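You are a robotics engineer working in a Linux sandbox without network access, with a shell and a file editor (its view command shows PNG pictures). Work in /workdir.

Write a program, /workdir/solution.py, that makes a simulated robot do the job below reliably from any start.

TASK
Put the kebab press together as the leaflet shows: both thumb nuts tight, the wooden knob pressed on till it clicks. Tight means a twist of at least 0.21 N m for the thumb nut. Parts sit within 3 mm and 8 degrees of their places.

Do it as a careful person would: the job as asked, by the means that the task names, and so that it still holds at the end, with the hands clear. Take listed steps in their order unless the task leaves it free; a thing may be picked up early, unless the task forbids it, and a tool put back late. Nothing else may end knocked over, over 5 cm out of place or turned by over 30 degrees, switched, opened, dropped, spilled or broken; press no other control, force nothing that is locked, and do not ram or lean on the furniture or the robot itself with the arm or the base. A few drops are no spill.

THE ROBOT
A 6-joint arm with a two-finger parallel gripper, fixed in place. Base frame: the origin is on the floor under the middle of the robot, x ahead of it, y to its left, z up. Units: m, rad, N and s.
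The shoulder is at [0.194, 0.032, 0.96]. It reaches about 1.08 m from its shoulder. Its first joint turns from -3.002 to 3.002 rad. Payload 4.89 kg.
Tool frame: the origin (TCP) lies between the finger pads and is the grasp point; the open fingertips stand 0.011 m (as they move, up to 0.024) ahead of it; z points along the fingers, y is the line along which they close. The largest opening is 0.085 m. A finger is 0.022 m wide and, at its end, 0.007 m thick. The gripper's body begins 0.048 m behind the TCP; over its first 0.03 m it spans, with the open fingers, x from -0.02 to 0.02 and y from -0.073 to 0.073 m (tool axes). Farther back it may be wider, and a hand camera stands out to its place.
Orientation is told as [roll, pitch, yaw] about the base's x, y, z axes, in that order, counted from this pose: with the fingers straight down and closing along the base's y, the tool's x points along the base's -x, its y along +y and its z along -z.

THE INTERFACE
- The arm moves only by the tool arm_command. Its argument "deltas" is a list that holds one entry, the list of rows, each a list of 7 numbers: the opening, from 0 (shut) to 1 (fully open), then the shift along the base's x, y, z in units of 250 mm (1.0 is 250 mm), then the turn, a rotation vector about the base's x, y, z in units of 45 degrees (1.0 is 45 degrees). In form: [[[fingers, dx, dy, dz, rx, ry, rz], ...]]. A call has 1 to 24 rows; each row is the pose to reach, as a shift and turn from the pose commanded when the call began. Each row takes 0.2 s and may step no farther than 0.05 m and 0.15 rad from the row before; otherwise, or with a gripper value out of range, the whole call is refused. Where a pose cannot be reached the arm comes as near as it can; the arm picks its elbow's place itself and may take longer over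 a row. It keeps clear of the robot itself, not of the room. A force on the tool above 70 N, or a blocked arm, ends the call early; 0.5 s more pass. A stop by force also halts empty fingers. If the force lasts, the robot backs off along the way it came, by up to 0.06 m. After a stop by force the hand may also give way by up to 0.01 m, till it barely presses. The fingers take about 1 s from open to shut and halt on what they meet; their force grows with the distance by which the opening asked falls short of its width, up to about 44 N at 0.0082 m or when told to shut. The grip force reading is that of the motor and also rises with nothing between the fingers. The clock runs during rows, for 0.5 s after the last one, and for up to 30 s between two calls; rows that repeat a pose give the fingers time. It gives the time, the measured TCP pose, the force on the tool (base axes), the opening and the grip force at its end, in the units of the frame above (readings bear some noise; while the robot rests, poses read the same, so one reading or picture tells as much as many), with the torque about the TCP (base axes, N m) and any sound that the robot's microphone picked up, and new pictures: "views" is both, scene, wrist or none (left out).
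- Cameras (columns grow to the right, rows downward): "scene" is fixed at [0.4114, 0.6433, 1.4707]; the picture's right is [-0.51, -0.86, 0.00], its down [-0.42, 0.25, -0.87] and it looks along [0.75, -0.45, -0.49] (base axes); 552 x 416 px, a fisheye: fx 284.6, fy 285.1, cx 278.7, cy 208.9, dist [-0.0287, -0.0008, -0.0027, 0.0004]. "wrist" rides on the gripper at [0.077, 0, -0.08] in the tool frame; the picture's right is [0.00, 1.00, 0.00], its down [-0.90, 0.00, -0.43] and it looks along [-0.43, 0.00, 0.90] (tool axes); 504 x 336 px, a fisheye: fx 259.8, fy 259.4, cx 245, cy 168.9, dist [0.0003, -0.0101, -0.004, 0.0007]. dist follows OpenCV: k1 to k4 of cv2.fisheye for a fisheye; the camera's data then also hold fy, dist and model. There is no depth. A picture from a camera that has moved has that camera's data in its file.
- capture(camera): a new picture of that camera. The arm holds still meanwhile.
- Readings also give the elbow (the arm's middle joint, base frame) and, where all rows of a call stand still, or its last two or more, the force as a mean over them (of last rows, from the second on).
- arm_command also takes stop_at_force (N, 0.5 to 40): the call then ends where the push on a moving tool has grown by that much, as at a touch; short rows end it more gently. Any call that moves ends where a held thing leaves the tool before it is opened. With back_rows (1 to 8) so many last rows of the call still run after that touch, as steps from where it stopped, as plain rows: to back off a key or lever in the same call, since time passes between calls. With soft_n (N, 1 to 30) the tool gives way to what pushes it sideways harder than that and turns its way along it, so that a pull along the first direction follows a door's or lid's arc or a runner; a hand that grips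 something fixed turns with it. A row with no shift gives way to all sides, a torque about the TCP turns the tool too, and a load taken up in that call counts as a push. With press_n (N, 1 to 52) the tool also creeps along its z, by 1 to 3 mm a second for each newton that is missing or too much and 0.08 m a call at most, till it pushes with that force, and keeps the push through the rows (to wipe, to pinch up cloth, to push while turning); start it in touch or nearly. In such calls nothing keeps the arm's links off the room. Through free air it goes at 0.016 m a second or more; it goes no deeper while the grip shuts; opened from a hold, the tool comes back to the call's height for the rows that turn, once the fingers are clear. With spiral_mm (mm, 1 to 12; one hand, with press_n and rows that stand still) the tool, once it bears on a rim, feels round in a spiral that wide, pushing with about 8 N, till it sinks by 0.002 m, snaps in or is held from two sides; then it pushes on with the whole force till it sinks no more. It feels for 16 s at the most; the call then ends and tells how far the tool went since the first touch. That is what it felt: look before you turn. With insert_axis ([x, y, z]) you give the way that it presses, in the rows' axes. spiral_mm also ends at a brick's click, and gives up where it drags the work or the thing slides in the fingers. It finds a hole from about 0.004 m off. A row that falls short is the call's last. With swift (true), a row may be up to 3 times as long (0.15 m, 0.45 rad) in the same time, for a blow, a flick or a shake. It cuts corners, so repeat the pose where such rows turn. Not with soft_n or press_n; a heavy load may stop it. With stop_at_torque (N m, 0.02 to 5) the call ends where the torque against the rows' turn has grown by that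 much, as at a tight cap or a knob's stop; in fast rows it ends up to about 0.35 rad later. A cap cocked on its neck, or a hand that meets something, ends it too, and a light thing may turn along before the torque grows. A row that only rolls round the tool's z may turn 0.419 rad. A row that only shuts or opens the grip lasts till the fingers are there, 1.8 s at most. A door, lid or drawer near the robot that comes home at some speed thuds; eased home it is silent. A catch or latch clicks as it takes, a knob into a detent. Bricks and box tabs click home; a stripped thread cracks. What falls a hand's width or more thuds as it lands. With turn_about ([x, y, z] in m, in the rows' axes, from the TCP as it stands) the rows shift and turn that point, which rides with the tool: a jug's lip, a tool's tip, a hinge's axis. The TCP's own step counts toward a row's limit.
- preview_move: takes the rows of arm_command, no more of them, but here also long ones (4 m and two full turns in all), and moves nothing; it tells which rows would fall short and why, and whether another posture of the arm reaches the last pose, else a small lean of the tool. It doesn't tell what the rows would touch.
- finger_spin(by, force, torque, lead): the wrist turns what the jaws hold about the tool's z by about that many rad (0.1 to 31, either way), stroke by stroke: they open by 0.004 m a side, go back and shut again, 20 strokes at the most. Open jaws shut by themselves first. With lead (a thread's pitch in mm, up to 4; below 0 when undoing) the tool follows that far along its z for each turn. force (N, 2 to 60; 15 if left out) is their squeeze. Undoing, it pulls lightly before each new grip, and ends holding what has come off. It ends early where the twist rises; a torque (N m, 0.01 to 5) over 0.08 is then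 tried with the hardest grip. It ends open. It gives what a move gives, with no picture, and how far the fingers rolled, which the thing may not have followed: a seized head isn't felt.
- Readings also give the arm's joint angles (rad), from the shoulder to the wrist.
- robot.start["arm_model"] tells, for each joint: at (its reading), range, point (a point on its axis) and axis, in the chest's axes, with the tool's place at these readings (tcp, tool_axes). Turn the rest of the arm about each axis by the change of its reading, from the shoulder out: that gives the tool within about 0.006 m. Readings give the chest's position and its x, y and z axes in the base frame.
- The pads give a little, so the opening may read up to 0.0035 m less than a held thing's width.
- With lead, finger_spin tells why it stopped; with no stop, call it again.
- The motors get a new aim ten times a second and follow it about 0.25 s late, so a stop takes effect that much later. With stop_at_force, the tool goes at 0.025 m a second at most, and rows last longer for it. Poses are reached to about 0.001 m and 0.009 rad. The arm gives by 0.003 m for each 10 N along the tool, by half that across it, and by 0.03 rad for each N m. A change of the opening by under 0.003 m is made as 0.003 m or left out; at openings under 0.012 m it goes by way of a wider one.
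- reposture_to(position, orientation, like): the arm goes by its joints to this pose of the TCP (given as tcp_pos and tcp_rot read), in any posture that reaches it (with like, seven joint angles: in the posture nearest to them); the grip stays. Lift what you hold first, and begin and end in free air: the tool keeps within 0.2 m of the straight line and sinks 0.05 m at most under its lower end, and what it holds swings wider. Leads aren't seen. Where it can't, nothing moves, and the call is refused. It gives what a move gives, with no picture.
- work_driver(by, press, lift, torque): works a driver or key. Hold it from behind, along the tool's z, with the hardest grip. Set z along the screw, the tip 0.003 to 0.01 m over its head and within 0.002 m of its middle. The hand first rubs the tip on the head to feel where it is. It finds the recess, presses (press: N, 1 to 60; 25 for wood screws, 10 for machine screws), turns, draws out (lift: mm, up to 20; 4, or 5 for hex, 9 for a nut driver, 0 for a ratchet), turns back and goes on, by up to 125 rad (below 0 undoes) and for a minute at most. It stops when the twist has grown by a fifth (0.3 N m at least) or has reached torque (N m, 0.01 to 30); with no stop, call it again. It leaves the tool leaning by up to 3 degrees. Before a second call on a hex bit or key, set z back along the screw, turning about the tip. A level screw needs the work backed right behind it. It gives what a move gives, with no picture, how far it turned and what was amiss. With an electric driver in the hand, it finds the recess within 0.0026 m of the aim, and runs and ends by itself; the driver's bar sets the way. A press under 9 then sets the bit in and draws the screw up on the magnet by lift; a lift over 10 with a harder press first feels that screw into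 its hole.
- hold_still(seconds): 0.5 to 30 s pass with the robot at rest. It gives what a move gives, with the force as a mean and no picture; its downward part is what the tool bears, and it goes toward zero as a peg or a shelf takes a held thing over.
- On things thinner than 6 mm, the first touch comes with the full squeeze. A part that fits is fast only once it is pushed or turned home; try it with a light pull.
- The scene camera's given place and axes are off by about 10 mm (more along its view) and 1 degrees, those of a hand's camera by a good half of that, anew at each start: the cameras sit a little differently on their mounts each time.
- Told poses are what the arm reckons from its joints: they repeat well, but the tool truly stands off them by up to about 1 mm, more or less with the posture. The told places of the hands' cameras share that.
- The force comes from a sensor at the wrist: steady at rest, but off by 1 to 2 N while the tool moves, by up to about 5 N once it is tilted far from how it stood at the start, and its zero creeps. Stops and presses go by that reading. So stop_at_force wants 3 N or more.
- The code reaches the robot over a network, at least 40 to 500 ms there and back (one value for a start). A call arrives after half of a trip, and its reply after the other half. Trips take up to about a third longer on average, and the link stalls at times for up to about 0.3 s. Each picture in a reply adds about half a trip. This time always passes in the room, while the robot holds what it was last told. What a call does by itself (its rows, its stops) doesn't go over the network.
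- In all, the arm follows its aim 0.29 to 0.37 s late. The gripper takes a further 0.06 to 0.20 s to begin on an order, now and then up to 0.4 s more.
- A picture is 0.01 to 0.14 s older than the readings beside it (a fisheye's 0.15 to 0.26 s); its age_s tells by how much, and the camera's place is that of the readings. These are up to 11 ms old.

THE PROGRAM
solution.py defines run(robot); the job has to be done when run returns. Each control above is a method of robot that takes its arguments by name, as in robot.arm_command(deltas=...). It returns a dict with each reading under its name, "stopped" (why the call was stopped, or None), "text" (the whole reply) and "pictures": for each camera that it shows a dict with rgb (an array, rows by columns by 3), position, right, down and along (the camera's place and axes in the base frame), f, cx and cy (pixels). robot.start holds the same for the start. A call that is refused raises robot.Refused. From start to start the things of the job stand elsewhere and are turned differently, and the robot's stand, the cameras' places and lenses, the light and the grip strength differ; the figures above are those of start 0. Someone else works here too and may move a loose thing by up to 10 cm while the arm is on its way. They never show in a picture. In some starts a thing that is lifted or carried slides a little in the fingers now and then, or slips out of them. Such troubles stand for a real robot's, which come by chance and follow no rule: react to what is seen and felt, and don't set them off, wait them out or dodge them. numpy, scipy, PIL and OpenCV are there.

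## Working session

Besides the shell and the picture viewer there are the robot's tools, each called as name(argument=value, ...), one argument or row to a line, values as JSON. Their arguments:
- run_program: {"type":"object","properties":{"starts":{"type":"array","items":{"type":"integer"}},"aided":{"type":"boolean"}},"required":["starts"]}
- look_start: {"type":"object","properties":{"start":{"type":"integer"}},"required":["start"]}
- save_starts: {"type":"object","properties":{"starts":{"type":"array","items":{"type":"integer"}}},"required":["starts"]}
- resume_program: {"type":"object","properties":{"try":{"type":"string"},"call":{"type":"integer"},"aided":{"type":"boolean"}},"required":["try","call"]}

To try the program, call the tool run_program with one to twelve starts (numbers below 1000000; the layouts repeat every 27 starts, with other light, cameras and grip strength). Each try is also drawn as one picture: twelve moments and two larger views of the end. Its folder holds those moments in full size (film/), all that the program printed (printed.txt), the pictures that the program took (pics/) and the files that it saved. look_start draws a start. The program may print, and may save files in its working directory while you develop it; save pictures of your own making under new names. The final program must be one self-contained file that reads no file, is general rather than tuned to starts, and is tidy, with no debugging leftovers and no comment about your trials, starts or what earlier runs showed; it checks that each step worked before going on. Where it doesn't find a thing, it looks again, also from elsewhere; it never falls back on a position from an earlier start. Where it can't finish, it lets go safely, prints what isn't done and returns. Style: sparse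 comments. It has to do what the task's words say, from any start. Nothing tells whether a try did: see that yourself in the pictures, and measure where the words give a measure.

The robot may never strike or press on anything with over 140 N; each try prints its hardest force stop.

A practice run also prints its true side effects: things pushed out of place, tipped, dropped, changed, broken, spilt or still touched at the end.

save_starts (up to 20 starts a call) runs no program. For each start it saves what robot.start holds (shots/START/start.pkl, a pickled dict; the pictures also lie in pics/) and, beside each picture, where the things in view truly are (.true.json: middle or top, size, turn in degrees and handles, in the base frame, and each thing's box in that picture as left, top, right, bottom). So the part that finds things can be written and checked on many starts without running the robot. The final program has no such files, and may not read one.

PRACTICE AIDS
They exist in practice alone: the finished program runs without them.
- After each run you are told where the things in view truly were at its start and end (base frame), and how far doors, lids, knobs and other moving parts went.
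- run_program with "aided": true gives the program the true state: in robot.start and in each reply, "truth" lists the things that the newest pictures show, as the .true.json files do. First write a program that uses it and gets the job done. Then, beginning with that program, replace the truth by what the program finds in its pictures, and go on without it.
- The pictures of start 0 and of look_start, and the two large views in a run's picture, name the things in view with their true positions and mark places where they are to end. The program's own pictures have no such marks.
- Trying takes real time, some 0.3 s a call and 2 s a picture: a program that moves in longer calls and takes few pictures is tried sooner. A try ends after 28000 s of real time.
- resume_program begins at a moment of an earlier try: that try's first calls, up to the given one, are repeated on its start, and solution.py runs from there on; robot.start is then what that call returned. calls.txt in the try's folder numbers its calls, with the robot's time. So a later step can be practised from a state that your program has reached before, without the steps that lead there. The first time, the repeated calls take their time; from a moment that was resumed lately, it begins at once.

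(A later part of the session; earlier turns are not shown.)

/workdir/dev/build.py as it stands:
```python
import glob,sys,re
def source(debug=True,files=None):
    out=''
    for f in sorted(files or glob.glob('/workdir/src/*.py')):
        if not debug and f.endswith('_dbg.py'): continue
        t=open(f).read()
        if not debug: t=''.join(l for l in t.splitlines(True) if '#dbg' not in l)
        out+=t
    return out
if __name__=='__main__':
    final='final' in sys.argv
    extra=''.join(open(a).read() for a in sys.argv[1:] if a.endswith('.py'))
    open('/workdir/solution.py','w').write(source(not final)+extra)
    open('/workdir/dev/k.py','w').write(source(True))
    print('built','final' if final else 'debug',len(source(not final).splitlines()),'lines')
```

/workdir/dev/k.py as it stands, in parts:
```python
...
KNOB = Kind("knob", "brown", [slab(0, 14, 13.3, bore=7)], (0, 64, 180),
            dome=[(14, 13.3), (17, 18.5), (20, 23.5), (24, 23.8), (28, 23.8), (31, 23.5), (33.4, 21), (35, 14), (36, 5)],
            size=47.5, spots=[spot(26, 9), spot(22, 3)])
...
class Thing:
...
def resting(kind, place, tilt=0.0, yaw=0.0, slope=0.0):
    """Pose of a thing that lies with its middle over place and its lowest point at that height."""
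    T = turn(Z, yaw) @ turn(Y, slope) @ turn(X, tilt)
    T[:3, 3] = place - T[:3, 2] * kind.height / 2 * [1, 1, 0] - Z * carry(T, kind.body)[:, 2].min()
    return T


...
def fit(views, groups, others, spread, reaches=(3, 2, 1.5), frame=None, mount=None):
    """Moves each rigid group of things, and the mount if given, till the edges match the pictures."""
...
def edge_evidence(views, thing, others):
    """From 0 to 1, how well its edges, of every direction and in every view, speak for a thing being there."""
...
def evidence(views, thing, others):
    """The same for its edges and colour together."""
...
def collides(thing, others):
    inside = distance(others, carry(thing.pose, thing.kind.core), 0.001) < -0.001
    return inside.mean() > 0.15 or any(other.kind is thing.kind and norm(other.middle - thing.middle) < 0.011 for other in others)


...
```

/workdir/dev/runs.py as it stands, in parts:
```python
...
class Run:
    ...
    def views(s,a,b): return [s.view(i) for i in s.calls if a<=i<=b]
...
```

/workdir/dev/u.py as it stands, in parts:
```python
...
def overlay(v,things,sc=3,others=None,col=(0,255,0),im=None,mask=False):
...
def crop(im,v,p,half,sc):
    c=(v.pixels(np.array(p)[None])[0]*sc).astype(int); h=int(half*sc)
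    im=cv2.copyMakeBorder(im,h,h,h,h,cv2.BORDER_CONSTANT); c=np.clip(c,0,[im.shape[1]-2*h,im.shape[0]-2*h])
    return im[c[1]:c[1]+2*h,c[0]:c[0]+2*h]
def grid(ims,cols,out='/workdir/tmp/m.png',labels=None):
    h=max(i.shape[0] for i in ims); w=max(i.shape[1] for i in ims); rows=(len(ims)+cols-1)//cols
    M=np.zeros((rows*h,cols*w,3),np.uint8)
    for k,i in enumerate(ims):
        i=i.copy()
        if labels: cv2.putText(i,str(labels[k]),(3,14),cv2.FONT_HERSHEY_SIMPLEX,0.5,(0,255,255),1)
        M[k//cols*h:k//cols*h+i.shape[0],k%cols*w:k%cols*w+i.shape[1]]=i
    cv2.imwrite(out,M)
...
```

```bash
cd /workdir && cat src/c_shapes.py src/e_find.py; dev/log.sh 032_start95 "knob" 200 | sed -n 1,40p
```

```text
# ---------------------------------------------------------------- shapes

TABLE_TOP, BOARD_TOP, POST = 0.74, 0.752, 0.072
POSTS = np.array([-POST * X, POST * X])


def slab(z0, z1, r, top=None, bore=0, bore_top=None, box=(0, 0), x=0, holes=0):
    """An upright disc, cone or box with corner radius r, a bore, and holes for the posts (mm)."""
    half = np.maximum(np.array(box) / 2 - r, 0)
    return np.array([x, z0, z1, *half, r, top or r, bore, bore_top or bore, holes]) / 1000


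def slab_distance(slabs, points):
    x0, z0, z1, hx, hy, r0, r1, b0, b1, holes = slabs.T
    x, y, z = points[:, 0, None] - x0, points[:, 1, None], points[:, 2, None]
    k = np.clip((z - z0) / (z1 - z0), 0, 1)
    u, v = abs(x) - hx, abs(y) - hy
    flat = np.hypot(np.maximum(u, 0), np.maximum(v, 0)) + np.minimum(np.maximum(u, v), 0) - r0 - k * (r1 - r0)
    if b1.any():
        flat = np.maximum(flat, np.where(b1 > 0, b0 + k * (b1 - b0) - np.hypot(x, y), -1))
    if holes.any():
        flat = np.maximum(flat, holes - np.hypot(abs(x) - POST, y))
    up = np.maximum(z0 - z, z - z1)
    return (np.hypot(np.maximum(flat, 0), np.maximum(up, 0)) + np.minimum(np.maximum(flat, up), 0)).min(1)


def outline(x, z, hx, hy, r, step):
    """Points, tangents and outward normals round a rounded box; r below zero is a hole."""
    count = 4 * int(np.ceil(abs(r) * np.pi / 2 / step + (0 if hx else 2)))
    angles = (np.arange(count) + 0.5) * 2 * np.pi / count
    out = np.c_[np.cos(angles), np.sin(angles), 0 * angles]
    base = np.sign(out) * [hx, hy, 0]
    for normal, along, far, half in ((X, Y, hx, hy), (Y, X, hy, hx)):
        run = np.linspace(-half, half, int(2 * half / step))[:, None] * along
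        base = np.vstack([base, run + far * normal, run - far * normal])
        out = np.vstack([out, 0 * run + normal, 0 * run - normal])
    return np.stack([base + abs(r) * out + [x, 0, z], np.cross(Z, out), np.sign(r) * out], 1)


def spot(z, bite, x=0, y=0, lean=0):
    """A point to grip, and how far the fingertips reach past it (mm)."""
    return shift(np.array([x, y, z]) / 1000) @ turn(X, lean) @ DOWN, bite / 1000


class Kind:
    """Shape and colour of a thing, the tilts at which it can lie, and where and how wide it is gripped."""

    def __init__(self, name, colour, slabs, rests=(0,), dome=(), flips=False, size=0, spots=()):
        self.name, self.colour, self.flips, self.spots = name, colour, flips, spots
        self.rests, self.size = np.radians(rests), size / 1000
        self.sharp = np.array(slabs)
        self.slabs = np.array(slabs + [slab(a[0], b[0], a[1], b[1]) for a, b in zip(dome, dome[1:])])
        x0, z0, z1, hx, hy, r0, r1 = self.slabs.T[:7]
        widest = np.maximum(r0, r1)
        self.half = np.array([max(abs(x0) + hx + widest), max(hy + widest), max(z1) / 2])
        self.height, self.round = max(z1), not hx.any()
        self.step = max(self.half[0] / 20, 0.002)
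        rims = []
        for x, z0, z1, hx, hy, r0, r1, b0, b1, holes in self.sharp:
            step = self.step if hx else min(self.step, 0.004)
            for z, r, bore in ((z0, r0, b0), (z1, r1, b1)):
                rims.append(outline(x, z, hx, hy, r, step))
                rims += [outline(at, z, 0, 0, -size, min(step, 0.003))
                         for at, size in ((x, bore), (-POST, holes), (POST, holes)) if size]
        self.rims = np.vstack(rims)
        self.dome = np.vstack([self.rims[:0]] + [outline(0, z / 1000, 0, 0, r / 1000, 0.003) for z, r in dome])
        grid = np.stack(np.meshgrid(*[np.linspace(-h, h, 2 * int(h / self.step / 3) + 3) for h in 0.9 * self.half]), -1)
        grid = grid.reshape(-1, 3) + self.half * Z
        self.body = np.vstack([self.rims[::3, 0], self.dome[::5, 0], grid[slab_distance(self.slabs, grid) < 0.002]])
        self.core = (self.body - self.half * Z) * 0.8 + self.half * Z

    def edges(self, eye):
        """Points, tangents and outward normals of all that may show as an edge from the eye."""
        edges = [self.rims]
        for x, z0, z1, hx, _, r0, r1 in self.sharp[:, :7]:
            sight = eye - x * X
            facing = (r0 + (r1 - r0) / (z1 - z0) * (sight[2] - z0)) / max(norm(sight[:2]), 1e-6)
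            if not hx and abs(facing) < 0.9:
                k = np.linspace(0, 1, int((z1 - z0) / min(self.step, 0.003)) + 2)[1:-1, None]
                for angle in heading(sight) + np.arccos(facing) * np.array([-1, 1]):
                    out = np.cos(angle) * X + np.sin(angle) * Y
                    along = (r1 - r0) * out + (z1 - z0) * Z
                    edges.append(np.stack([x * X + r0 * out + z0 * Z + k * along, 0 * k + unit(along), 0 * k + out], 1))
        if len(self.dome):
            rays, ahead = self.dome[:, 0] - eye, unit(self.half * Z - eye)
            flat = rays / dot(rays, ahead)[:, None] @ np.linalg.svd(ahead[None])[2][1:].T
            hull = self.dome[cv2.convexHull(flat.astype(np.float32), returnPoints=False)[:, 0]]
            hull[:, 1] = unit(np.roll(hull[:, 0], 1, 0) - np.roll(hull[:, 0], -1, 0))
            hull[:, 2] = unit(hull[:, 0] - hull[:, 0].mean(0))
            edges.append(hull)
        return np.vstack(edges)


TABLE = Kind("table", "wood", [slab(0, 100, 1, box=(3000, 3000))])
LEAFLET = Kind("leaflet", "white", [slab(0, 305, 1, box=(460, 16))])
AIRSPACE = Kind("space above the board", None, [slab(0, 200, 1, box=(1100, 560))])
FENCE = Kind("ends of the workspace", None, [slab(0, 1000, 1, box=(400, 900), x=x) for x in (-900, 900)])
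BOARD = Kind("board", "blue", [slab(0, 12, 1, box=(860, 340))])
STAND = Kind("stand", "red", [slab(0, 3, 12, box=(170, 90)), slab(3, 18, 12, box=(199, 123)), slab(18, 21, 39.4, bore=37.3)]
             + [slab(*size, x=x) for x in (-72, 72) for size in ((18, 163, 6.3), (163, 194, 3.6))])
HOLDER = Kind("holder", "white", [slab(0, 7, 1, box=(60, 60)), slab(7, 26, 21, bore=16.5)])
REST = Kind("rest", "white", [slab(0, 7, 1, box=(110, 170))] + [slab(7, 14, 1, box=(8, 170), x=x) for x in (-48, 48)])
POLE = Kind("post", "steel", [slab(18, 163, 6.3)], size=12.6, spots=[spot(z, 8) for z in (50, 75, 100)])
DISH = Kind("dish", "steel", [slab(0, 2, 34.5, 35.4), slab(2, 23, 35.4, 45.5, 34.2, 44.3)],
            size=4.6, spots=[spot(15.5, 8, y=40 * side, lean=-0.51 * side) for side in (-1, 1)])
SPACER = Kind("spacer", "black", [slab(0, 58, 12.35, bore=7.3)], (0, 90), flips=True,
              size=24.5, spots=[spot(48, 8), spot(46, 3)])
YOKE = Kind("yoke", "white", [slab(0, 12, 1, bore=16.4, box=(179.5, 57.7), holes=7.1)], flips=True,
            size=58, spots=[spot(6, 6), spot(6, 3), spot(6, 6, x=26), spot(9, 2, x=26)])
NOZZLE = Kind("nozzle", "brass", [slab(0, 10, 11, 15.5), slab(10, 28, 15.5), slab(28, 40, 24.8, bore=10.5)], (0, 65, 180),
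              size=49.6, spots=[spot(36, 5), spot(36, 2)])
BARREL = Kind("barrel", "steel", [slab(0, 75, 29, bore=25.5)], (0, 90), flips=True, size=58, spots=[spot(63, 10)])
PISTON = Kind("piston", "white", [slab(0, 13.5, 25), slab(13.5, 125, 7, 6)], (0, 99),
              size=14, spots=[spot(113, 9), spot(100, 3)])
BAR = Kind("crossbar", "red", [slab(0, 14, 1, bore=7.7, box=(179.6, 33.8), holes=4.7)], flips=True,
           size=34, spots=[spot(7, 6), spot(7, 3), spot(7, 6, x=26), spot(9, 2, x=26)])
NUT = Kind("thumb nut", "brass", [slab(0, 4.5, 8.5, bore=3.8), slab(4.5, 16, 14.5, bore=3.8)], (0, 90, 180),
           size=29.2, spots=[spot(10, 6), spot(10.5, 2)])
COLLAR = Kind("collar", "green", [slab(0, 16, 15.8, bore=7.8)], (0, 90, 30), flips=True,
              size=31.6, spots=[spot(9, 6), spot(11, 3)])
KNOB = Kind("knob", "brown", [slab(0, 14, 13.3, bore=7)], (0, 64, 180),
            dome=[(14, 13.3), (17, 18.5), (20, 23.5), (24, 23.8), (28, 23.8), (31, 23.5), (33.4, 21), (35, 14), (36, 5)],
            size=47.5, spots=[spot(26, 9), spot(22, 3)])
PARTS = (BAR, NOZZLE, COLLAR, NUT, NUT, KNOB, YOKE, SPACER, SPACER, PISTON, DISH, BARREL)
RISES = {YOKE: [REST.height], BAR: [REST.height], NOZZLE: [0.008]}
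DECKS = {BOARD: 0.012, STAND: 0.018, REST: 0.007, HOLDER: 0.007, YOKE: 0.012, BAR: 0.014, DISH: 0.002}


class Thing:
    def __init__(self, kind, at):
        self.kind, self.pose, self.sure = kind, at, True

    @property
    def place(self):
        return self.pose[:3, 3]

    @property
    def middle(self):
        return self.pose[:3, 3] + self.pose[:3, 2] * self.kind.height / 2


def distance(things, points, limit):
    """Distance of each point from the nearest of the things, up to a limit."""
    flat = points.reshape(-1, 3)
    found = np.broadcast_to(limit, points.shape[:-1]).flatten()
    for thing in things:
        middle, extent = thing.middle, abs(thing.pose[:3, :3]) @ thing.kind.half
        near = np.flatnonzero(abs(flat[:, 2] - middle[2]) - extent[2] < np.maximum(found, 0))
        near = near[(abs(flat[near] - middle) - extent).max(1) < np.maximum(found[near], 0)]
        if len(near):
            local = (flat[near] - thing.place) @ thing.pose[:3, :3]
            found[near] = np.minimum(found[near], slab_distance(thing.kind.slabs, local))
    return found.reshape(points.shape[:-1])


def terrain(things, places):
    """Height of the topmost level face at each place."""
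    heights = np.full(places.shape[:-1], TABLE_TOP)
    for thing in things:
        if thing.kind in DECKS and abs(thing.pose[2, 2]) > 0.99:
            z = thing.middle[2] - thing.kind.height / 2 + DECKS[thing.kind]
            inside = distance([thing], places * [1, 1, 0] + (z - 0.001) * Z, 0.001) < 0
            heights[inside] = np.maximum(heights[inside], z)
    return heights


def resting(kind, place, tilt=0.0, yaw=0.0, slope=0.0):
    """Pose of a thing that lies with its middle over place and its lowest point at that height."""
    T = turn(Z, yaw) @ turn(Y, slope) @ turn(X, tilt)
    T[:3, 3] = place - T[:3, 2] * kind.height / 2 * [1, 1, 0] - Z * carry(T, kind.body)[:, 2].min()
    return T


# ---------------------------------------------------------------- finding things

def ranked(entries):
    return sorted(entries, key=lambda entry: -entry[0])


def blue_patch(views):
    """Pose and size of the bluest large patch at the board's height."""
    ticks = np.arange(-1.3, 1.3, 0.01)
    grid = np.stack([*np.meshgrid(ticks, ticks), np.full((len(ticks),) * 2, BOARD_TOP)], -1)
    blue, seen = np.zeros((2, *grid.shape[:2]))
    for view in views:
        r, g, b = np.moveaxis(np.log(sample(view.rgb, view.pixels(grid)) + 2), -1, 0)
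        ok = view.shows(grid) & (unit(view.camera[:3, 3] - grid)[..., 2] > 0.35) & (g > 3.5) & (abs(2 * g - r - b) < 0.15)
        blue += ok * (b - r + 1)
        seen += ok
    blue /= np.maximum(seen, 1)
    labels, _ = ndimage.label(ndimage.binary_opening(blue > max(ndimage.median_filter(blue, 9).max() - 0.17, 0.85)))
    sizes = np.bincount(labels.ravel(), minlength=2)[1:]
    if sizes.max() < 60:
        return None, 0
    centre, size, angle = cv2.minAreaRect(grid[labels == sizes.argmax() + 1][:, :2].astype(np.float32))
    at = shift([*centre, TABLE_TOP]) @ turn(Z, np.radians(angle + 90 * (size[1] > size[0])))
    return at @ turn(Z, np.pi * (at[:3, 1] @ (at[:3, 3] - BASE) < 0)), np.array([max(size), min(size)])


def leaflet_pose(views, board):
    """Where the leaflet leans behind the board: white above its foot, and not in front of it."""
    trials = np.array(list(product(np.arange(-0.16, 0.07, 0.02), np.arange(0.21, 0.31, 0.005), np.arange(-0.36, 0.37, 0.04))))
    feet = board.pose @ shift(trials * [1, 1, 0]) @ turn(Z, trials[:, 2])
    foot, lean = np.linspace(-0.205, 0.205, 30)[:, None] * X, turn(X, -0.47)
    on, before = carry(feet @ lean, np.vstack([foot + 0.008 * Z, foot + 0.02 * Z])), carry(feet, np.vstack([foot - 0.008 * Y, foot - 0.016 * Y]))
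    scores = sum(view.shows(on) * view.shows(before) * (view.tint("white", on) - view.tint("white", before)) for view in views)
    return feet[scores.sum(1).argmax()] @ lean


def supports(kind, place, ground, radius=0.012):
    """The heights on which a thing may lie at this place."""
    ring = place + radius * turn(Z, np.arange(8) * np.pi / 4)[:, :3, 0]
    return np.unique(np.round([*terrain(ground, np.vstack([ring, place])), *(BOARD_TOP + rise for rise in RISES.get(kind, ()))], 4))


def footprint(kind, tilt, yaw, cell):
    size = int(norm(kind.half) / cell) + 4
    points = carry(resting(kind, 0 * Z, tilt, yaw), kind.body)[:, :2] / cell + size
    inside = cv2.fillConvexPoly(np.zeros((2 * size + 1,) * 2, np.float32), cv2.convexHull(np.rint(points).astype(np.int32)), 1)
    around = cv2.dilate(inside, np.ones((7, 7))) - inside
    return inside / inside.sum() - 0.6 * around / around.sum()


def rim_match(kind, views, plane, weights, cell):
    """How clearly a circle as wide as the kind's top shows round each point of a plane."""
    total = 0
    for view, weight in zip(views, weights):
        flat = sample(cv2.GaussianBlur(view.rgb, (0, 0), 1), view.pixels(plane))
        slope = cv2.Sobel(flat, -1, 1, 0, ksize=1) + 1j * cv2.Sobel(flat, -1, 0, 1, ksize=1)
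        total = total + weight * dot(slope, slope) / (dot(abs(slope), abs(slope)) + 600)
    total /= sum(weights) + 0.1
    ticks = np.arange(-20, 21) * cell
    spot = ticks + 1j * ticks[:, None]
    ring = np.exp(-((abs(spot) - kind.half[0] + 0.001) / cell) ** 2)
    ring = ring / ring.sum() * np.exp(2j * np.angle(spot))
    return cv2.filter2D(total.real, -1, ring.real) + cv2.filter2D(total.imag, -1, ring.imag)


def guesses(kind, views, board, others):
    """Places, tilts and headings at which the kind's colour fills its footprint, best first."""
    cell, found = 0.003, []
    cells = np.meshgrid(np.arange(-0.6, 0.6, cell), np.arange(-0.22, 0.36, cell), BOARD.height)
    grid = np.concatenate(cells, -1) @ board.pose[:3, :3].T + board.place
    grid[..., 2] = terrain([board, *others], grid)
    for tilt in kind.rests:
        body = carry(resting(kind, 0 * Z, tilt), kind.body)
        wide = norm(body[:, :2], axis=1)
        by_rim = kind.colour == "steel" and not tilt
        plane = grid + Z * (kind.height if by_rim else body[wide > 0.8 * wide.max(), 2].mean())
        seen = [view.shows(plane) * np.maximum(unit(view.camera[:3, 3] - plane)[..., 2] - 0.4, 0) for view in views]
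        heat = sum(weight * view.tint(kind.colour, plane) for weight, view in zip(seen, views)) / (sum(seen) + 0.1)
        heat = (heat * (distance(others, plane + 0.001 * Z, 0.001) > 0)).astype(np.float32)
        if kind.round:
            yaws = np.arange(0, np.pi * (2 - (kind.flips and tilt > 1.5)), 0.26) if np.sin(tilt) > 0.1 else np.zeros(1)
        else:
            yaws = np.arange(0, np.pi, 0.06)
        match = np.array([cv2.filter2D(heat, -1, footprint(kind, tilt, yaw, cell)) for yaw in yaws])
        if by_rim:
            match = 1.5 * rim_match(kind, views, plane, seen, cell)[None]
        best = match.max(0)
        for i, j in np.argwhere((best == ndimage.maximum_filter(best, 11)) & (best > 0.1)):
            likely = yaws[match[:, i, j] >= (0.8 if kind.round else 0.97) * best[i, j]]
            found.append((best[i, j], grid[i, j], tilt, likely + heading(board.pose[:3, 0])))
    return ranked(found)


def settle(views, thing, others, board):
    """Fits a thing freely, then lays it flat if it is close to a way in which it can lie; gives its evidence."""
    kind = thing.kind
    fit(views, [[thing]], others, [0.004, 0.004, 0.003, 0.1, 0.1, 0.1], (3, 2, 2, 1.5))
    free, score = thing.pose, evidence(views, thing, others)
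    body = carry(free, kind.body)
    tilt = kind.rests[abs(kind.rests - np.arccos(free[2, 2].clip(-1, 1))).argmin()]
    height = min(supports(kind, thing.middle, [board, *others], 0.02), key=lambda z: abs(z - body[:, 2].min()))
    yaw = heading(free[:3, 2]) + np.pi / 2 if np.sin(tilt) > 0.1 else heading(free[:3, 0])
    thing.pose = resting(kind, np.r_[thing.middle[:2], height], tilt, yaw)
    fit(views, [[thing]], others, [0.004, 0.004, 0, 0, 0, 0.1])
    flat = evidence(views, thing, others)
    close = norm(thing.pose[:3, 2] - free[:3, 2]) < 0.07 and abs(body[:, 2].min() - height) < 0.004
    if flat > (0.75 if close else 0.9) * score:
        return flat
    thing.pose = free
    return score * 0.9


def collides(thing, others):
    inside = distance(others, carry(thing.pose, thing.kind.core), 0.001) < -0.001
    return inside.mean() > 0.15 or any(other.kind is thing.kind and norm(other.middle - thing.middle) < 0.011 for other in others)


def nearest(views, place, count):
    return sorted(views, key=lambda view: norm(view.camera[:3, 3] - place) + (not view.shows(place)))[:count]


def leaning(kind, views, place, yaws, board, others):
    """The likeliest poses of a thing that leans on something near this place."""
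    if kind.round:
        attitudes = [(tilt, yaw, 0) for tilt in np.arange(0.25, 1.6 if kind.flips else 3.1, 0.25)
                     for yaw in np.linspace(0, 2 * np.pi, int(24 * np.sin(tilt)) + 2, endpoint=False)]
    else:
        attitudes = product(np.arange(-1.2, 1.7, 0.4), yaws[0] + np.array([-0.12, 0, 0.12]), np.arange(-0.7, 0.71, 0.14))
    heights = supports(kind, place, [board, *others], kind.half.max())[:3]
    trials = [Thing(kind, resting(kind, np.r_[place[:2], z], *attitude)) for attitude, z in product(attitudes, heights)]
    scores = [slide(views, [trial], [], 0.021, 0.003, effort=15000) for trial in trials]
    trials = [trials[i] for i in np.argsort(scores)[::-1] if not collides(trials[i], others)][:12]
    random = np.random.default_rng(0)
    for trial, scale in product(trials, (1, 0.6, 0.3)):
        motions = nudge(shift(trial.middle), random.normal(size=(1000, 6)) * np.repeat([0.003, 0.08], 3) * scale)
        trial.pose = motions[search(views, [trial], others, motions).argmax()] @ trial.pose
    return sorted(trials, key=lambda trial: -evidence(views, trial, others))[:4]


def locate(kind, views, board, others, near=None):
    """Things of this kind that the pictures may show, each with its evidence, best first; near a place, also leaning ones."""
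    found, best = [], 0
    hints = [hint for hint in guesses(kind, views, board, others) if near is None or norm(hint[1][:2] - near[:2]) < 0.08]
    for match, place, tilt, yaws in hints[:30]:
        if best > 0.45 and match < 0.7 * hints[0][0]:
            break
        heights = supports(kind, place, [board, *others])
        trials = [Thing(kind, resting(kind, np.r_[place[:2], z], tilt, yaw)) for z, yaw in product(heights, yaws)]
        turns = (0,) if kind.round else (-0.02, 0, 0.02)
        scores = [slide(nearest(views, place, 4), [trial], [], 0.012, 0.002, turns) for trial in trials]
        trial = trials[np.argmax(scores)]
        if max(scores) > 0.6 * best and not collides(trial, others):
            found.append((settle(views, trial, others, board), trial))
            best = max(best, found[-1][0])
    if near is not None and hints and best < 0.42:
        _, place, _, yaws = hints[0]
        trials = leaning(kind, nearest(views, place, 3), place, yaws, board, others)
        found += [(settle(views, trial, others, board), trial) for trial in trials]
    return ranked(found)
[19 57s] locate 0.49 knob [ 0.0147 -0.8313  0.77  ] t0 err[ 0.7 -0.3 -0. ] tt0
[172 447s] confirm 0.49 knob [ 0.015  -0.8313  0.77  ] t0 err[ 1.  -0.3 -0. ] tt0
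[258 686s] confirm 0.44 knob [ 0.0149 -0.8312  0.77  ] t0 err[ 0.9 -0.2 -0. ] tt0
[379 1304s] locate 0.52 knob [ 0.0147 -0.8314  0.77  ] t0 err[ 0.7 -0.4 -0. ] tt0
[379 1304s] == knob [0. 0. 0.]
[381 1309s] confirm 0.03 knob [ 0.0186 -0.8235  0.77  ] t0 err[ 32.6 -71.5  -0. ] tt0
[381 1309s] TROUBLE the knob is no longer there
[408 1392s] confirm 0.1 knob [ 0.3521 -0.5726  0.995 ] t0 err[366.1 179.4 225. ] tt0
[408 1392s] confirm 0.03 knob [ 0.0209 -0.8269  0.77  ] t0 err[ 34.9 -74.9  -0. ] tt0
[408 1392s] locate 0.5 knob [-0.0129 -0.7524  0.77  ] t0 err[ 1.1 -0.4 -0. ] tt0
[415 1427s] locate 0.57 knob [-0.0133 -0.7522  0.77  ] t0 err[ 0.7 -0.2 -0. ] tt0
[415 1427s] == knob [0.07 0.07 0.  ]
[417 1431s] confirm 0.53 knob [-0.0137 -0.7524  0.77  ] t0 err[ 0.3 -0.4 -0. ] tt0
[421 1438s] bias 0.45 [-0.  -0.2  0.2  0.5  0.5  0.2] knob [-0.0138 -0.7523  0.7703] t0 err[ 0.2 -0.3  0.3] tt0
[451 1530s] confirm 0.1 knob [ 0.3575 -0.5674  0.985 ] t0 err[384.5 118.6 215. ] tt180
[451 1530s] locate 0.39 knob [-0.0266 -0.6863  0.77  ] t180 err[ 0.4 -0.3  0. ] tt180
[458 1565s] locate 0.46 knob [-0.0262 -0.6863  0.758 ] t0 err[  0.8  -0.3 -12. ] tt180
[458 1565s] == knob [0.07 0.11 0.  ]
[460 1570s] confirm 0.46 knob [-0.0267 -0.6863  0.758 ] t0 err[  0.3  -0.3 -12. ] tt180
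[464 1577s] bias 0.34 [-0.2 -0.1 -0.6 -0.4 -0.1 -0.1] knob [-0.0265 -0.6869  0.7574] t0 err[  0.5   0.1 -12.6] tt180
[468 1588s] held SLID 0.36 0.41 [0. 0. 1. 0. 0. 0.] knob [ 0.3547 -0.5698  1.0059] t0 err[ -0.3   0.2 -14.1] tt180
[470 1590s] held  0.41 0.41 [0. 0. 0. 0. 0. 0.] knob [ 0.3561 -0.5693  1.0069] t0 err[  0.1  -0.3 -14.1] tt180
[476 1601s] confirm 0.42 knob [ 0.3555 -0.5698  0.983 ] t0 err[  0.5  -0.8 -12. ] tt180
[479 1605s] knob touch F[0.5, 1.0, 2.4] M[-0.08, 0.14, 0.01] w0.0000 stopped in row 3: touch 
[497 1626s] knob F[-5.4, 9.2, 57.1] M[0.45, 0.22, 0.04] w0.0000  
[500 1630s] TROUBLE the knob does not click
[528 1718s] confirm 0.09 knob [ 0.3525 -0.5694  0.985 ] t0 err[-92.5 157.6 224. ] tt63
[528 1718s] locate 0.45 knob [ 0.4458 -0.7285  0.76  ] t64 err[ 0.8 -1.5 -1. ] tt63
[535 1754s] locate 0.39 knob [ 0.4457 -0.7279  0.76  ] t64 err[ 0.7 -0.9 -1. ] tt63
[535 1754s] == knob [1.1  0.08 0.  ]
[537 1766s] confirm 0.42 knob [ 0.4467 -0.7286  0.76  ] t64 err[ 1.7 -1.6 -1. ] tt63
[541 1772s] bias 0.32 [ 0.4  0.4 -0.2  0.1  0.9  0.2] knob [ 0.4464 -0.7283  0.7605] t64 err[ 2.4 -1.3 -0.5] tt64
[545 1784s] held SLID 0.43 0.52 [ 1.2  0.  -0.8  0.   0.   0. ] knob [ 0.3559 -0.5693  1.0081] t0 err[ 0.9 -0.3 -1.9] tt4
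[547 1786s] held  0.55 0.55 [0. 0. 0. 0. 0. 0.] knob [ 0.3562 -0.5707  1.0073] t0 err[ 0.2  0.3 -1.7] tt4
[553 1795s] held  0.53 0.53 [ 0.2  0.  -0.2  0.   0.   0. ] knob [ 0.3558 -0.5697  1.007 ] t0 err[ 0.8  0.3 -2. ] tt4
[557 1801s] TROUBLE the knob does not go in
[561 1812s] held SLID 0.21 0.54 [-3.4  0.   9.   0.   0.   0. ] knob [ 0.2298 -0.7175  0.7825] t0 err[ 4.8  2.5 -9.5] tt4
[563 1815s] held  0.59 0.62 [ -0.2    0.     0.     0.   -18.75   0.  ] knob [ 0.2247 -0.7202  0.7903] t0 err[ 4.7  2.8 -9.7] tt4
[590 1901s] confirm 0.11 knob [ 0.3562 -0.5696  0.988 ] t0 err[139.2 150.4 218. ] tt0
[590 1901s] confirm 0.55 knob [ 0.2174 -0.7204  0.77  ] t0 err[ 0.4 -0.4 -0. ] tt0
```

```bash
cd /workdir && cat src/d_view.py; cat dev/replay.py dev/pics.py dev/runs.py dev/show.py
```

```text
# ---------------------------------------------------------------- pictures

# Margins in log colour against the board: red over green, blue over green, brightness.
COLOURS = {
    "blue": lambda r, b, light: [(b - r + 0.18) / 2],
    "red": lambda r, b, light: [r + b - 0.15],
    "brass": lambda r, b, light: [-0.6 - b - np.maximum(r - 0.35, 0)],
    "green": lambda r, b, light: [-0.13 - r, -0.22 - b],
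    "brown": lambda r, b, light: [r - 0.37, b + 0.8, -0.3 - b, 0.1 - r - b, (0.15 - light) / 2],
    "black": lambda r, b, light: [(-0.7 - light) / 3, b + 0.45, np.maximum(0.35 - r, (-1 - light) / 3), r + 0.15],
    "white": lambda r, b, light: [r - 0.04, 0.25 - r, b + 0.3, -0.07 - b, (light + 0.3) / 3],
    "steel": lambda r, b, light: [0.25 - r, r + 0.12, b + 0.3, np.maximum(-0.07 - b, (-0.35 - light) / 3)],
}


def sample(image, uv, how=cv2.INTER_LINEAR):
    if not uv.size:
        return np.zeros(uv.shape[:-1] + image.shape[2:], image.dtype)
    uv = uv.astype(np.float32)
    return cv2.remap(image, uv[..., 0], uv[..., 1], how, borderMode=cv2.BORDER_REPLICATE)


def direction(normals, count):
    return np.rint(np.arctan2(normals[:, 1], normals[:, 0]) * count / np.pi).astype(int) % count


def told_pose(picture):
    u, _, v = np.linalg.svd(np.c_[picture["right"], picture["down"], picture["along"]])
    return pose(u @ v, picture["position"])


class Mount:
    """The wrist camera's pose in the tool frame: as told, and as calibrated."""

    def __init__(self, told):
        self.told, self.true = told, told.copy()


class View:
    """A picture of the wrist camera, with the tool's pose and the finger opening."""

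    def __init__(self, picture, width, mount):
        self.lens, self.width, self.mount = picture, width, mount
        self.tool = told_pose(picture) @ undo(mount.told)
        self.rgb = picture["rgb"].astype(np.float32)
        self.light = cv2.GaussianBlur((self.rgb / 255) ** 2.2, (0, 0), 0.7)
        rows, columns = self.rgb.shape[:2]
        self.mask = np.zeros((rows, columns), np.uint8)
        cv2.circle(self.mask, (int(picture["cx"]), int(picture["cy"])), int(0.54 * columns), 2, -1)
        self.mask[:3] = self.mask[-3:] = self.mask[:, :3] = self.mask[:, -3:] = 0
        tip, half = fingertip(width), width / 2
        pad = [(x, half + y, tip - z) for x in (-0.011, 0.012)
               for y, z in ((-0.001, 0), (0.008, 0), (0.013, 0.025), (0.013, 0.07), (-0.001, 0.07))]
        link = [(0.015, half, tip - 0.045), (0.012, half + 0.027, tip - 0.041), (0.012, half / 2 + 0.055, -0.06),
                (0.03, 0.075, -0.08), (0.02, half - 0.008, -0.07)]
        for corners in (np.array(part) * [1, side, 1] for part in (pad, link) for side in (-1, 1)):
            hull = cv2.convexHull(self.pixels(carry(self.tool, corners)).astype(np.int32))
            self.mask = np.minimum(self.mask, cv2.fillConvexPoly(0 * self.mask + 2, hull, 1))

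    @property
    def camera(self):
        return self.tool @ self.mount.true

    def pixels(self, points):
        lens, camera = self.lens, self.camera
        local = (points - camera[:3, 3]) @ camera[:3, :3]
        r = np.hypot(local[..., 0], local[..., 1]) + 1e-9
        t = np.minimum(np.arctan2(r, local[..., 2]), 1.5)
        scale = t * np.polyval([*lens["dist"][::-1], 1], t * t) / r
        return local[..., :2] * scale[..., None] * [lens["f"], lens["fy"]] + [lens["cx"], lens["cy"]]

    def slopes(self, points):
        """Pixels per metre along x, y and z."""
        return (self.pixels(points[:, None] + 1e-5 * np.eye(3)) - self.pixels(points)[:, None]) / 1e-5

    def shows(self, points):
        """Which points lie in the picture and are not behind the fingers."""
        uv = np.clip(np.rint(self.pixels(points)), 0, np.array(self.mask.shape[::-1]) - 1).astype(int)
        state = self.mask[uv[..., 1], uv[..., 0]]
        local = (points - self.tool[:3, 3]) @ self.tool[:3, :3]
        between = (abs(local[..., 1]) < self.width / 2 - 0.001) | (local[..., 0] > 0.013) & (local[..., 2] < 0.03)
        return (state == 2) | (state == 1) & between

    def clear(self, points, things):
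        """Which points are not hidden by these things."""
        rays = self.camera[:3, 3] - points
        depth = 0.3 if len(things) > 1 else 2 * max(thing.kind.half.max() for thing in things)
        along = np.r_[np.geomspace(0.0008, 0.016, 10), np.arange(0.02, depth, 0.004)]
        along = np.minimum(along, norm(rays, axis=1)[:, None])
        return distance(things, points[:, None] + along[..., None] * unit(rays)[:, None], 0.0001).min(1) > -0.0001

    def edges(self, thing, others=()):
        """Visible edge points of a thing, their pixels, and the edges' normals in the picture."""
        edges = thing.kind.edges(carry(undo(thing.pose), self.camera[None, :3, 3])[0]) @ thing.pose[:3, :3].T
        edges[:, 0] += thing.place
        edges = edges[self.shows(edges[:, 0])]
        edges = edges[self.clear(edges[:, 0] + 0.0005 * edges[:, 2], {thing, *others})]
        uv = self.pixels(edges[:, 0])
        along = unit(self.pixels(edges[:, 0] + 1e-5 * edges[:, 1]) - uv)
        return edges[:, 0], uv, along[:, ::-1] * [-1, 1]

    def balance(self, board, fallback):
        """Takes the board's colour as the reference for all colours."""
        points = carry(board.pose, BOARD.body * [1, 1, 0] + BOARD.height * Z)
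        points = points[self.shows(points)]
        self.reference = fallback
        if len(points) > 12:
            colours = np.log(sample(self.rgb, self.pixels(points)[None])[0] + 5)
            blueness = colours[:, 2] - colours[:, 0]
            self.reference = np.median(colours[blueness >= np.median(blueness)], 0)
        self.tints = {}

    def tinted(self, colour):
        """How well each pixel has this colour."""
        if colour not in self.tints:
            r, g, b = np.moveaxis(np.log(cv2.GaussianBlur(self.rgb, (0, 0), 0.8) + 5) - self.reference, -1, 0)
            margins = COLOURS[colour](r - g, b - g, (r + g + b) / 3)
            self.tints[colour] = np.clip(0.5 + np.min(margins, 0) / 0.08, 0, 1).astype(np.float32)
        return self.tints[colour]

    def tint(self, colour, points):
        return sample(self.tinted(colour), self.pixels(points.reshape(len(points), -1, 3))).reshape(points.shape[:-1])

    @cached_property
    def ridges(self):
        """For each of eight directions, how clearly each pixel lies on an edge that faces that way."""
        smooth = cv2.GaussianBlur(self.rgb, (0, 0), 0.9)
        gx, gy = (cv2.Sobel(smooth, -1, *order, ksize=1) / 2 for order in ((1, 0), (0, 1)))
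        xx, xy, yy = dot(gx, gx), dot(gx, gy), dot(gy, gy)
        maps = []
        for angle in np.arange(8) * np.pi / 8:
            c, s = float(np.cos(angle)), float(np.sin(angle))
            power = np.maximum(c * c * xx + 2 * c * s * xy + s * s * yy, 0)
            peak = power / (cv2.dilate(power, np.ones((3, 3))) + 1e-3)
            maps.append(cv2.GaussianBlur(peak * power / (4 * (xx + yy) - 3 * power + 16), (0, 0), 0.6))
        return np.array(maps, np.float16)

    def support(self, uv, normals):
        uv = np.clip(np.rint(uv), 0, np.array(self.mask.shape[::-1]) - 1).astype(int)
        return self.ridges[direction(normals, 8), uv[..., 1], uv[..., 0]].astype(np.float32)

    def gaps(self, uv, normals, reach, colour):
        """How far along each normal the picture's edge lies, and how much to trust it; afar, only the colour counts."""
        image = self.light if reach < 6 else cv2.merge([self.tinted(colour)] * 3)
        offsets = np.arange(-reach - 1, reach + 1.1, 0.5)
        across = uv[:, None] + offsets[:, None] * normals[:, None]
        aside = normals[:, None, ::-1] * [-0.8, 0.8]
        light = sum(sample(image, across + side * aside, cv2.INTER_CUBIC) for side in (-1, 1)) / 2
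        steep = norm(light[:, 2:] - light[:, :-2], axis=2)
        before, here, after, offsets = steep[:, :-2], steep[:, 1:-1], steep[:, 2:], offsets[2:-2]
        contrast = here / (np.maximum(light[:, 2:-2].max(2), 0) + 0.01) ** 0.6
        merit = (here > before) & (here >= after)
        merit = merit * contrast ** 2 / (contrast ** 2 + 0.06 ** 2) * np.exp(-(offsets / reach) ** 2)
        best = np.arange(len(uv)), merit.argmax(1)
        bend = np.minimum(before[best] - 2 * here[best] + after[best], -1e-9)
        return offsets[best[1]] + np.clip(0.25 * (before[best] - after[best]) / bend, -0.5, 0.5), merit[best]


# ---------------------------------------------------------------- fitting

def nudge(frame, delta):
    """The motion of a shift and turn (six numbers) along and about a frame's axes."""
    delta = np.asarray(delta)
    return frame @ shift(delta[..., :3]) @ turn(delta[..., 3:]) @ undo(frame)


def levers(points, slopes, frame):
    return np.c_[slopes @ frame[:3, :3], np.cross(points - frame[:3, 3], slopes) @ frame[:3, :3]]


def fit(views, groups, others, spread, reaches=(3, 2, 1.5), frame=None, mount=None):
    """Moves each rigid group of things, and the mount if given, till the edges match the pictures."""
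    homes = [[thing.pose for thing in group] for group in groups]
    frames = [shift(group[0].middle) if frame is None else frame for group in groups]
    prior = (np.r_[np.tile(spread, len(groups)), [0.006] * 3, [0.012] * 3] + 1e-6) ** -2.0
    delta, home_mount = np.zeros(len(prior)), views[0].mount.true
    for reach in reaches:
        rows = []
        for view, (i, group) in product(views, enumerate(groups)):
            for thing in group:
                points, uv, normals = view.edges(thing, others)
                if len(points):
                    slopes = dot(view.slopes(points), normals[:, None])
                    row = np.zeros((len(points), len(prior)))
                    row[:, 6 * i:6 * i + 6] = levers(points, slopes, frames[i])
                    row[:, -6:] = -levers(points, slopes, view.camera) if mount else 0
                    rows.append((row, *view.gaps(uv, normals, reach, thing.kind.colour)))
        if not rows:
            return
        J, gaps, trust = (np.concatenate(column) for column in zip(*rows))
        step = 0 * delta
        for scale in (0.8, 0.5, 0.35, 0.35, 0.35):
            weighted = J.T * trust / (1 + ((gaps - J @ step) / (scale * reach)) ** 2)
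            step = np.linalg.solve(weighted @ J + np.diag(prior), weighted @ gaps - prior * delta)
        delta += step
        for i, group in enumerate(groups):
            for thing, home in zip(group, homes[i]):
                thing.pose = nudge(frames[i], delta[6 * i:6 * i + 6]) @ home
        if mount:
            mount.true = home_mount @ nudge(np.eye(4), delta[-6:])


def search(views, group, others, motions, effort=60000):
    """The mean support of the group's edges after each of these small motions."""
    total, count = np.zeros(len(motions)), 0
    for view, thing in product(views, group):
        points, _, normals = view.edges(thing, others)
        skip = 1 + len(points) * len(motions) // effort
        total += skip * view.support(view.pixels(carry(motions, points[::skip])), normals[::skip]).sum(-1)
        count += len(points)
    return total / max(count, 20)


def slide(views, group, others, reach, step, yaws=(0,), effort=60000):
    """Moves a group over the table to where its edges are best supported."""
    ticks = np.arange(-reach, reach + step / 2, step)
    motions = nudge(shift(group[0].middle), [(x, y, 0, 0, 0, yaw) for x, y, yaw in product(ticks, ticks, yaws)])
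    scores = search(views, group, others, motions, effort)
    for thing in group:
        thing.pose = motions[scores.argmax()] @ thing.pose
    return scores.max()


def edge_evidence(views, thing, others):
    """From 0 to 1, how well its edges, of every direction and in every view, speak for a thing being there."""
    groups, seen = [], 0
    for view in views:
        _, uv, normals = view.edges(thing, others)
        support, bins = view.support(uv, normals), direction(normals, 4)
        groups += [(support[bins == i].mean(), np.sum(bins == i)) for i in np.unique(bins)]
        seen += len(uv) > 20
    if not seen:
        return 0
    means, counts = np.array(groups).T
    coverage = counts.sum() / (counts.sum() + 15) * (2 + min(seen, 3)) / (2 + min(len(views), 3))
    return coverage * (np.exp(np.average(np.log(means + 0.03), weights=np.minimum(counts, 12))) - 0.03)


def evidence(views, thing, others):
    """The same for its edges and colour together."""
    tints, others = [], [other for other in others if other is not thing]
    for view in views:
        points = carry(thing.pose, thing.kind.core)
        points = points[view.shows(points)]
        points = points[view.clear(points, others)] if others else points
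        if len(points):
            glare = sample(view.rgb, view.pixels(points)[None])[0, :, :2].min(1) > 248
            tints.append(np.maximum(view.tint(thing.kind.colour, points), 0.4 * glare))
    return edge_evidence(views, thing, others) * min(1, 0.3 + 1.5 * np.concatenate(tints).mean()) if tints else 0
"""Offline replay of a debug run: python3 replay.py RUN  (diverges silently if the program changed)"""
from u import *
class End(BaseException): pass
def picfile(d,log,i,c='wrist'):
    n=sum(1 for _,_,r in log[:i] if not isinstance(r,str) and c in r['pictures'])
    return sorted(glob.glob(d+'/pics/*_%s.png'%c),key=lambda f:int(os.path.basename(f).split('_')[0]))[n]
class Replay:
    class Refused(Exception): pass
    def __init__(s,d,stop=None):
        s.d=d; s.log=json.load(open(d+'/log.json')); s.i=0; s.stop=stop or len(s.log)-1; s.start=s.full(0); s.warned=False
    def full(s,i):
        r=dict(s.log[i][2]); r['pictures']={c:{**p,'rgb':cv2.imread(picfile(s.d,s.log,i,c))[...,::-1].copy()} for c,p in r['pictures'].items()}
        return r
    def __getattr__(s,name):
        def call(**kw):
            s.i+=1
            if s.i>s.stop: raise End
            n,k,r=s.log[s.i]
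            if not s.warned and (n!=name or 'deltas' in k and (np.shape(k['deltas'])!=np.shape(kw['deltas']) or abs(np.array(k['deltas'])-kw['deltas']).max()>.01)):
                print('DIVERGED at',s.i); s.warned=True
            if isinstance(r,str): raise s.Refused(r)
            return s.full(s.i)
        return call
def replay(name,stop=None):
    jobs=[]; init=K.Job.__init__
    def spy(self,robot): jobs.append(self); init(self,robot)
    K.Job.__init__=spy
    try: K.run(Replay('/workdir/runs/'+name,stop))
    except End: pass
    return jobs[0]
if __name__=='__main__': replay(sys.argv[1],int(sys.argv[2]) if sys.argv[2:] else None)
"""pics.py RUN call,call.. | a-b"""
from replay import *
d='/workdir/runs/'+sys.argv[1]; log=json.load(open(d+'/log.json'))
has=[i for i,(n,k,r) in enumerate(log) if not isinstance(r,str) and 'wrist' in r['pictures']]
calls=[i for i in has if int(sys.argv[2].split('-')[0])<=i<=int(sys.argv[2].split('-')[1])] if '-' in sys.argv[2] else [int(c) for c in sys.argv[2].split(',')]
grid([cv2.imread(picfile(d,log,i)) for i in calls],4 if len(calls)>4 else 2,labels=calls)
"""Views of a debug run without replaying it."""
from replay import *
import re
class Run:
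    def __init__(s,name):
        s.d='/workdir/runs/'+name; s.R=Replay(s.d); s.log=s.R.log; s.notes=open(s.d+'/notes.txt').read().split('\n')
        r=s.log[0][2]; tool=pose(Rotation.from_euler("xyz", r["tcp_rot"]).as_matrix(), r["tcp_pos"]) @ DOWN
        s.mount=Mount(undo(tool)@told_pose(r['pictures']['wrist']))
        m=[l for l in s.notes if '] mount' in l][-1]; d=np.array(re.findall(r'-?\d+\.?\d*',m.split('mount')[1]),float)/1000
        s.mount.true=s.mount.told@pose(turn(d[3:])[:3,:3],d[:3])
        s.calls=[i for i,(n,k,r) in enumerate(s.log) if i and not isinstance(r,str) and 'wrist' in r['pictures']]
        b=s.truth('board')[0]; at=shift([*b['centre'][:2],TABLE_TOP])@turn(Z,np.radians(b['yaw']))
        s.board=Thing(BOARD,at@turn(Z,np.pi*(at[:3,1]@(at[:3,3]-BASE)<0))); s.ref=np.log([100,120,140]); s.view(s.calls[2]); 
    def truth(s,word,i=None):
        for j in (range(len(s.log)) if i is None else range(i,-1,-1)):
            r=s.log[j][2]
            if isinstance(r,str): continue
            t=r.get('truth') or []; t=t.get('things',[]) if isinstance(t,dict) else t
            got=[x for x in t if word in x['name']]
            if got: return got
        return []
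    def view(s,i):
        r=s.R.full(i); v=View(r['pictures']['wrist'],r['width'],s.mount); v.balance(s.board,s.ref); v.call=i
        if i==s.calls[2]: s.ref=v.reference
        return v
    def views(s,a,b): return [s.view(i) for i in s.calls if a<=i<=b]
    def at(s,word): return [int(l[1:].split()[0]) for l in s.notes if word in l]
    def world(s,i):
        """name -> latest truth entries up to call i"""
        W={}
        for j in range(i+1):
            r=s.log[j][2]
            if isinstance(r,str): continue
            t=r.get('truth') or []; t=t.get('things',[]) if isinstance(t,dict) else t
            for n in {x['name'] for x in t}:
                new=[x for x in t if x['name']==n]; old=W.get(n,[])
                if len(new)<len(old): new=new+[max(old,key=lambda o:norm(np.subtract(o['centre'],new[0]['centre'])))]
                W[n]=new
        return [x for l in W.values() for x in l]
    def thing(s,t):
        k=KINDS.get(t['name']) or (REST if 'rest' in t['name'] else None)
        return k and Thing(k,resting(k,np.array([*t['centre'][:2],t['foot_top_z'][0]]),np.radians(t['tilt']),np.radians(t['yaw'])))
"""show.py RUN call[,call..] [half] : crops of pictures with the job's model at that moment"""
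from replay import *
import io,contextlib
name=sys.argv[1]; calls=[int(c) for c in sys.argv[2].split(',')]; half=int(sys.argv[3]) if sys.argv[3:] else 110
ims=[]; labs=[]; last={}
snap=K.Arm.snap; send=K.Arm.send
def spy(self):
    v=snap(self); last['v']=v; last['i']=len(self.robot.log)-1; return v
def spy2(self,*a,**k):
    if last.get('i') in calls and last['i']==len(self.robot.log)-1:
        v=last['v']; sc=500/2/half; p=carry(v.tool,np.array([[0,0,0.035]]))[0]
        ims.append(crop(overlay(v,[],sc),v,p,half,sc)); labs.append(last['i'])
        im=overlay(v,[t for t in self.scenery if t.kind is not LEAFLET],sc); ims.append(crop(im,v,p,half,sc)); labs.append('')
    return send(self,*a,**k)
K.Arm.snap=spy; K.Arm.send=spy2
with contextlib.redirect_stdout(io.StringIO()) as f: replay(name,max(calls)+1)
print([l for l in f.getvalue().split('\n') if 'DIVERGED' in l])
grid(ims,4 if len(ims)>2 else 2,labels=labs)
```

```bash
cd /workdir/dev && export OMP_NUM_THREADS=1 OPENBLAS_NUM_THREADS=1 && cat u.py | sed -n 1,60p; cat > t31.py <<'E'
from runs import *
R=Run('032_start95')
vs=R.views(452,460)
p=np.array([-0.0265,-0.6865,0.77])
ims=[]
for v in vs:
    for tilt,z in ((np.pi,.752),(0,.740)):
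        t=Thing(KNOB,resting(KNOB,np.r_[p[:2],z],tilt))
        fit(vs[:3],[[t]],[],[0.004,0.004,0,0,0,0.1])
        if v is vs[0]: print(tilt,t.middle,evidence(vs[:3],t,[]),edge_evidence(vs[:3],t,[]),collides(t,[R.board]),collides(t,[]))
        if tilt: ims.append(crop(overlay(v,[],4),v,p,45,4))
        ims.append(crop(overlay(v,[t],4),v,p,45,4))
grid(ims,3)
E
python3 t31.py
```

```text
import sys,json,glob,pickle,time,os
sys.path.insert(0,'/workdir/dev')
import build
open('/workdir/dev/k.py','w').write(build.source(True))
from k import *
import k as K
np.set_printoptions(precision=4,suppress=True,linewidth=200)
_a=np.radians(25.5)
NOM=pose(np.array([[0,1,0],[-np.cos(_a),0,-np.sin(_a)],[-np.sin(_a),0,np.cos(_a)]]).T,[0.077,0,-0.08])
def pic(f):
    j=json.load(open(f.replace('.png','.json'))); j['rgb']=cv2.imread(f)[...,::-1].copy(); j['dist']=np.array(j['dist']); return j
def overlay(v,things,sc=3,others=None,col=(0,255,0),im=None,mask=False):
    if im is None:
        im=cv2.resize(v.rgb[...,::-1].astype(np.uint8),None,fx=sc,fy=sc,interpolation=cv2.INTER_CUBIC)
    if mask:
        m=cv2.resize(v.mask,None,fx=sc,fy=sc,interpolation=cv2.INTER_NEAREST); im[m==1]=im[m==1]//2+np.uint8([0,0,90]); im[m==0]=im[m==0]//2+np.uint8([90,0,0])
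    for t in things:
        P,uv,n=v.edges(t,[o for o in (things if others is None else others) if o.kind is not BOARD])
        for p in uv: cv2.circle(im,tuple(np.rint(((p+0.5)*sc-0.5)*16).astype(int)),12 if sc>2 else 8,col,-1,cv2.LINE_AA,4)
    return im
def crop(im,v,p,half,sc):
    c=(v.pixels(np.array(p)[None])[0]*sc).astype(int); h=int(half*sc)
    im=cv2.copyMakeBorder(im,h,h,h,h,cv2.BORDER_CONSTANT); c=np.clip(c,0,[im.shape[1]-2*h,im.shape[0]-2*h])
    return im[c[1]:c[1]+2*h,c[0]:c[0]+2*h]
def grid(ims,cols,out='/workdir/tmp/m.png',labels=None):
    h=max(i.shape[0] for i in ims); w=max(i.shape[1] for i in ims); rows=(len(ims)+cols-1)//cols
    M=np.zeros((rows*h,cols*w,3),np.uint8)
    for k,i in enumerate(ims):
        i=i.copy()
        if labels: cv2.putText(i,str(labels[k]),(3,14),cv2.FONT_HERSHEY_SIMPLEX,0.5,(0,255,255),1)
        M[k//cols*h:k//cols*h+i.shape[0],k%cols*w:k%cols*w+i.shape[1]]=i
    cv2.imwrite(out,M)
KINDS={'press stand':STAND,'steel dish':DISH,'black spacer':SPACER,'wide yoke':YOKE,'brass nozzle':NOZZLE,'steel barrel':BARREL,'white piston':PISTON,'red crossbar':BAR,'green collar':COLLAR,'thumb nut':NUT,'wooden knob':KNOB,'white nozzle holder':HOLDER}
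def true_things(s):
    from truth import truth
    out=[]
    for t in truth(s):
        k=KINDS.get(t['name']) or (REST if 'rest' in t['name'] else BOARD if 'board' in t['name'] else None)
        if k is None: continue
        out.append(Thing(k,resting(k,np.array([*t['centre'][:2],t['foot_top_z'][0]]),np.radians(t['tilt']),np.radians(t['yaw']))))
    return out
SURVEYS=[d for d in sorted(glob.glob('/workdir/runs/01[235]_start*'))]
def survey(d):
    m=Mount(NOM); s=int(d.split('start')[1])
    return s,m,[View(pic(f),.085,m) for f in sorted(glob.glob(d+'/pics/*wrist.png'))[1:][-7:]]
def full_truth(s):
    T=true_things(s)
    noz=[t for t in T if t.kind is NOZZLE][0]; yoke=[t for t in T if t.kind is YOKE][0]
    R=turn(Z,heading(yoke.pose[:3,0]))
    T=[t for t in T if t.kind not in (BOARD,HOLDER,REST)]
    b=shift([*noz.place[:2],TABLE_TOP])@R@shift([-.16,.10,0])
    return T+[Thing(HOLDER,b@shift([.16,-.1,.012])),Thing(REST,b@shift([-.26,.055,.012]))],Thing(BOARD,b)
3.141592653589793 [-0.0262 -0.6866  0.77  ] 0.4007264107811503 0.4007264107811503 False False
0 [-0.0262 -0.6863  0.758 ] 0.46582514524758134 0.46582514524758134 False False
```

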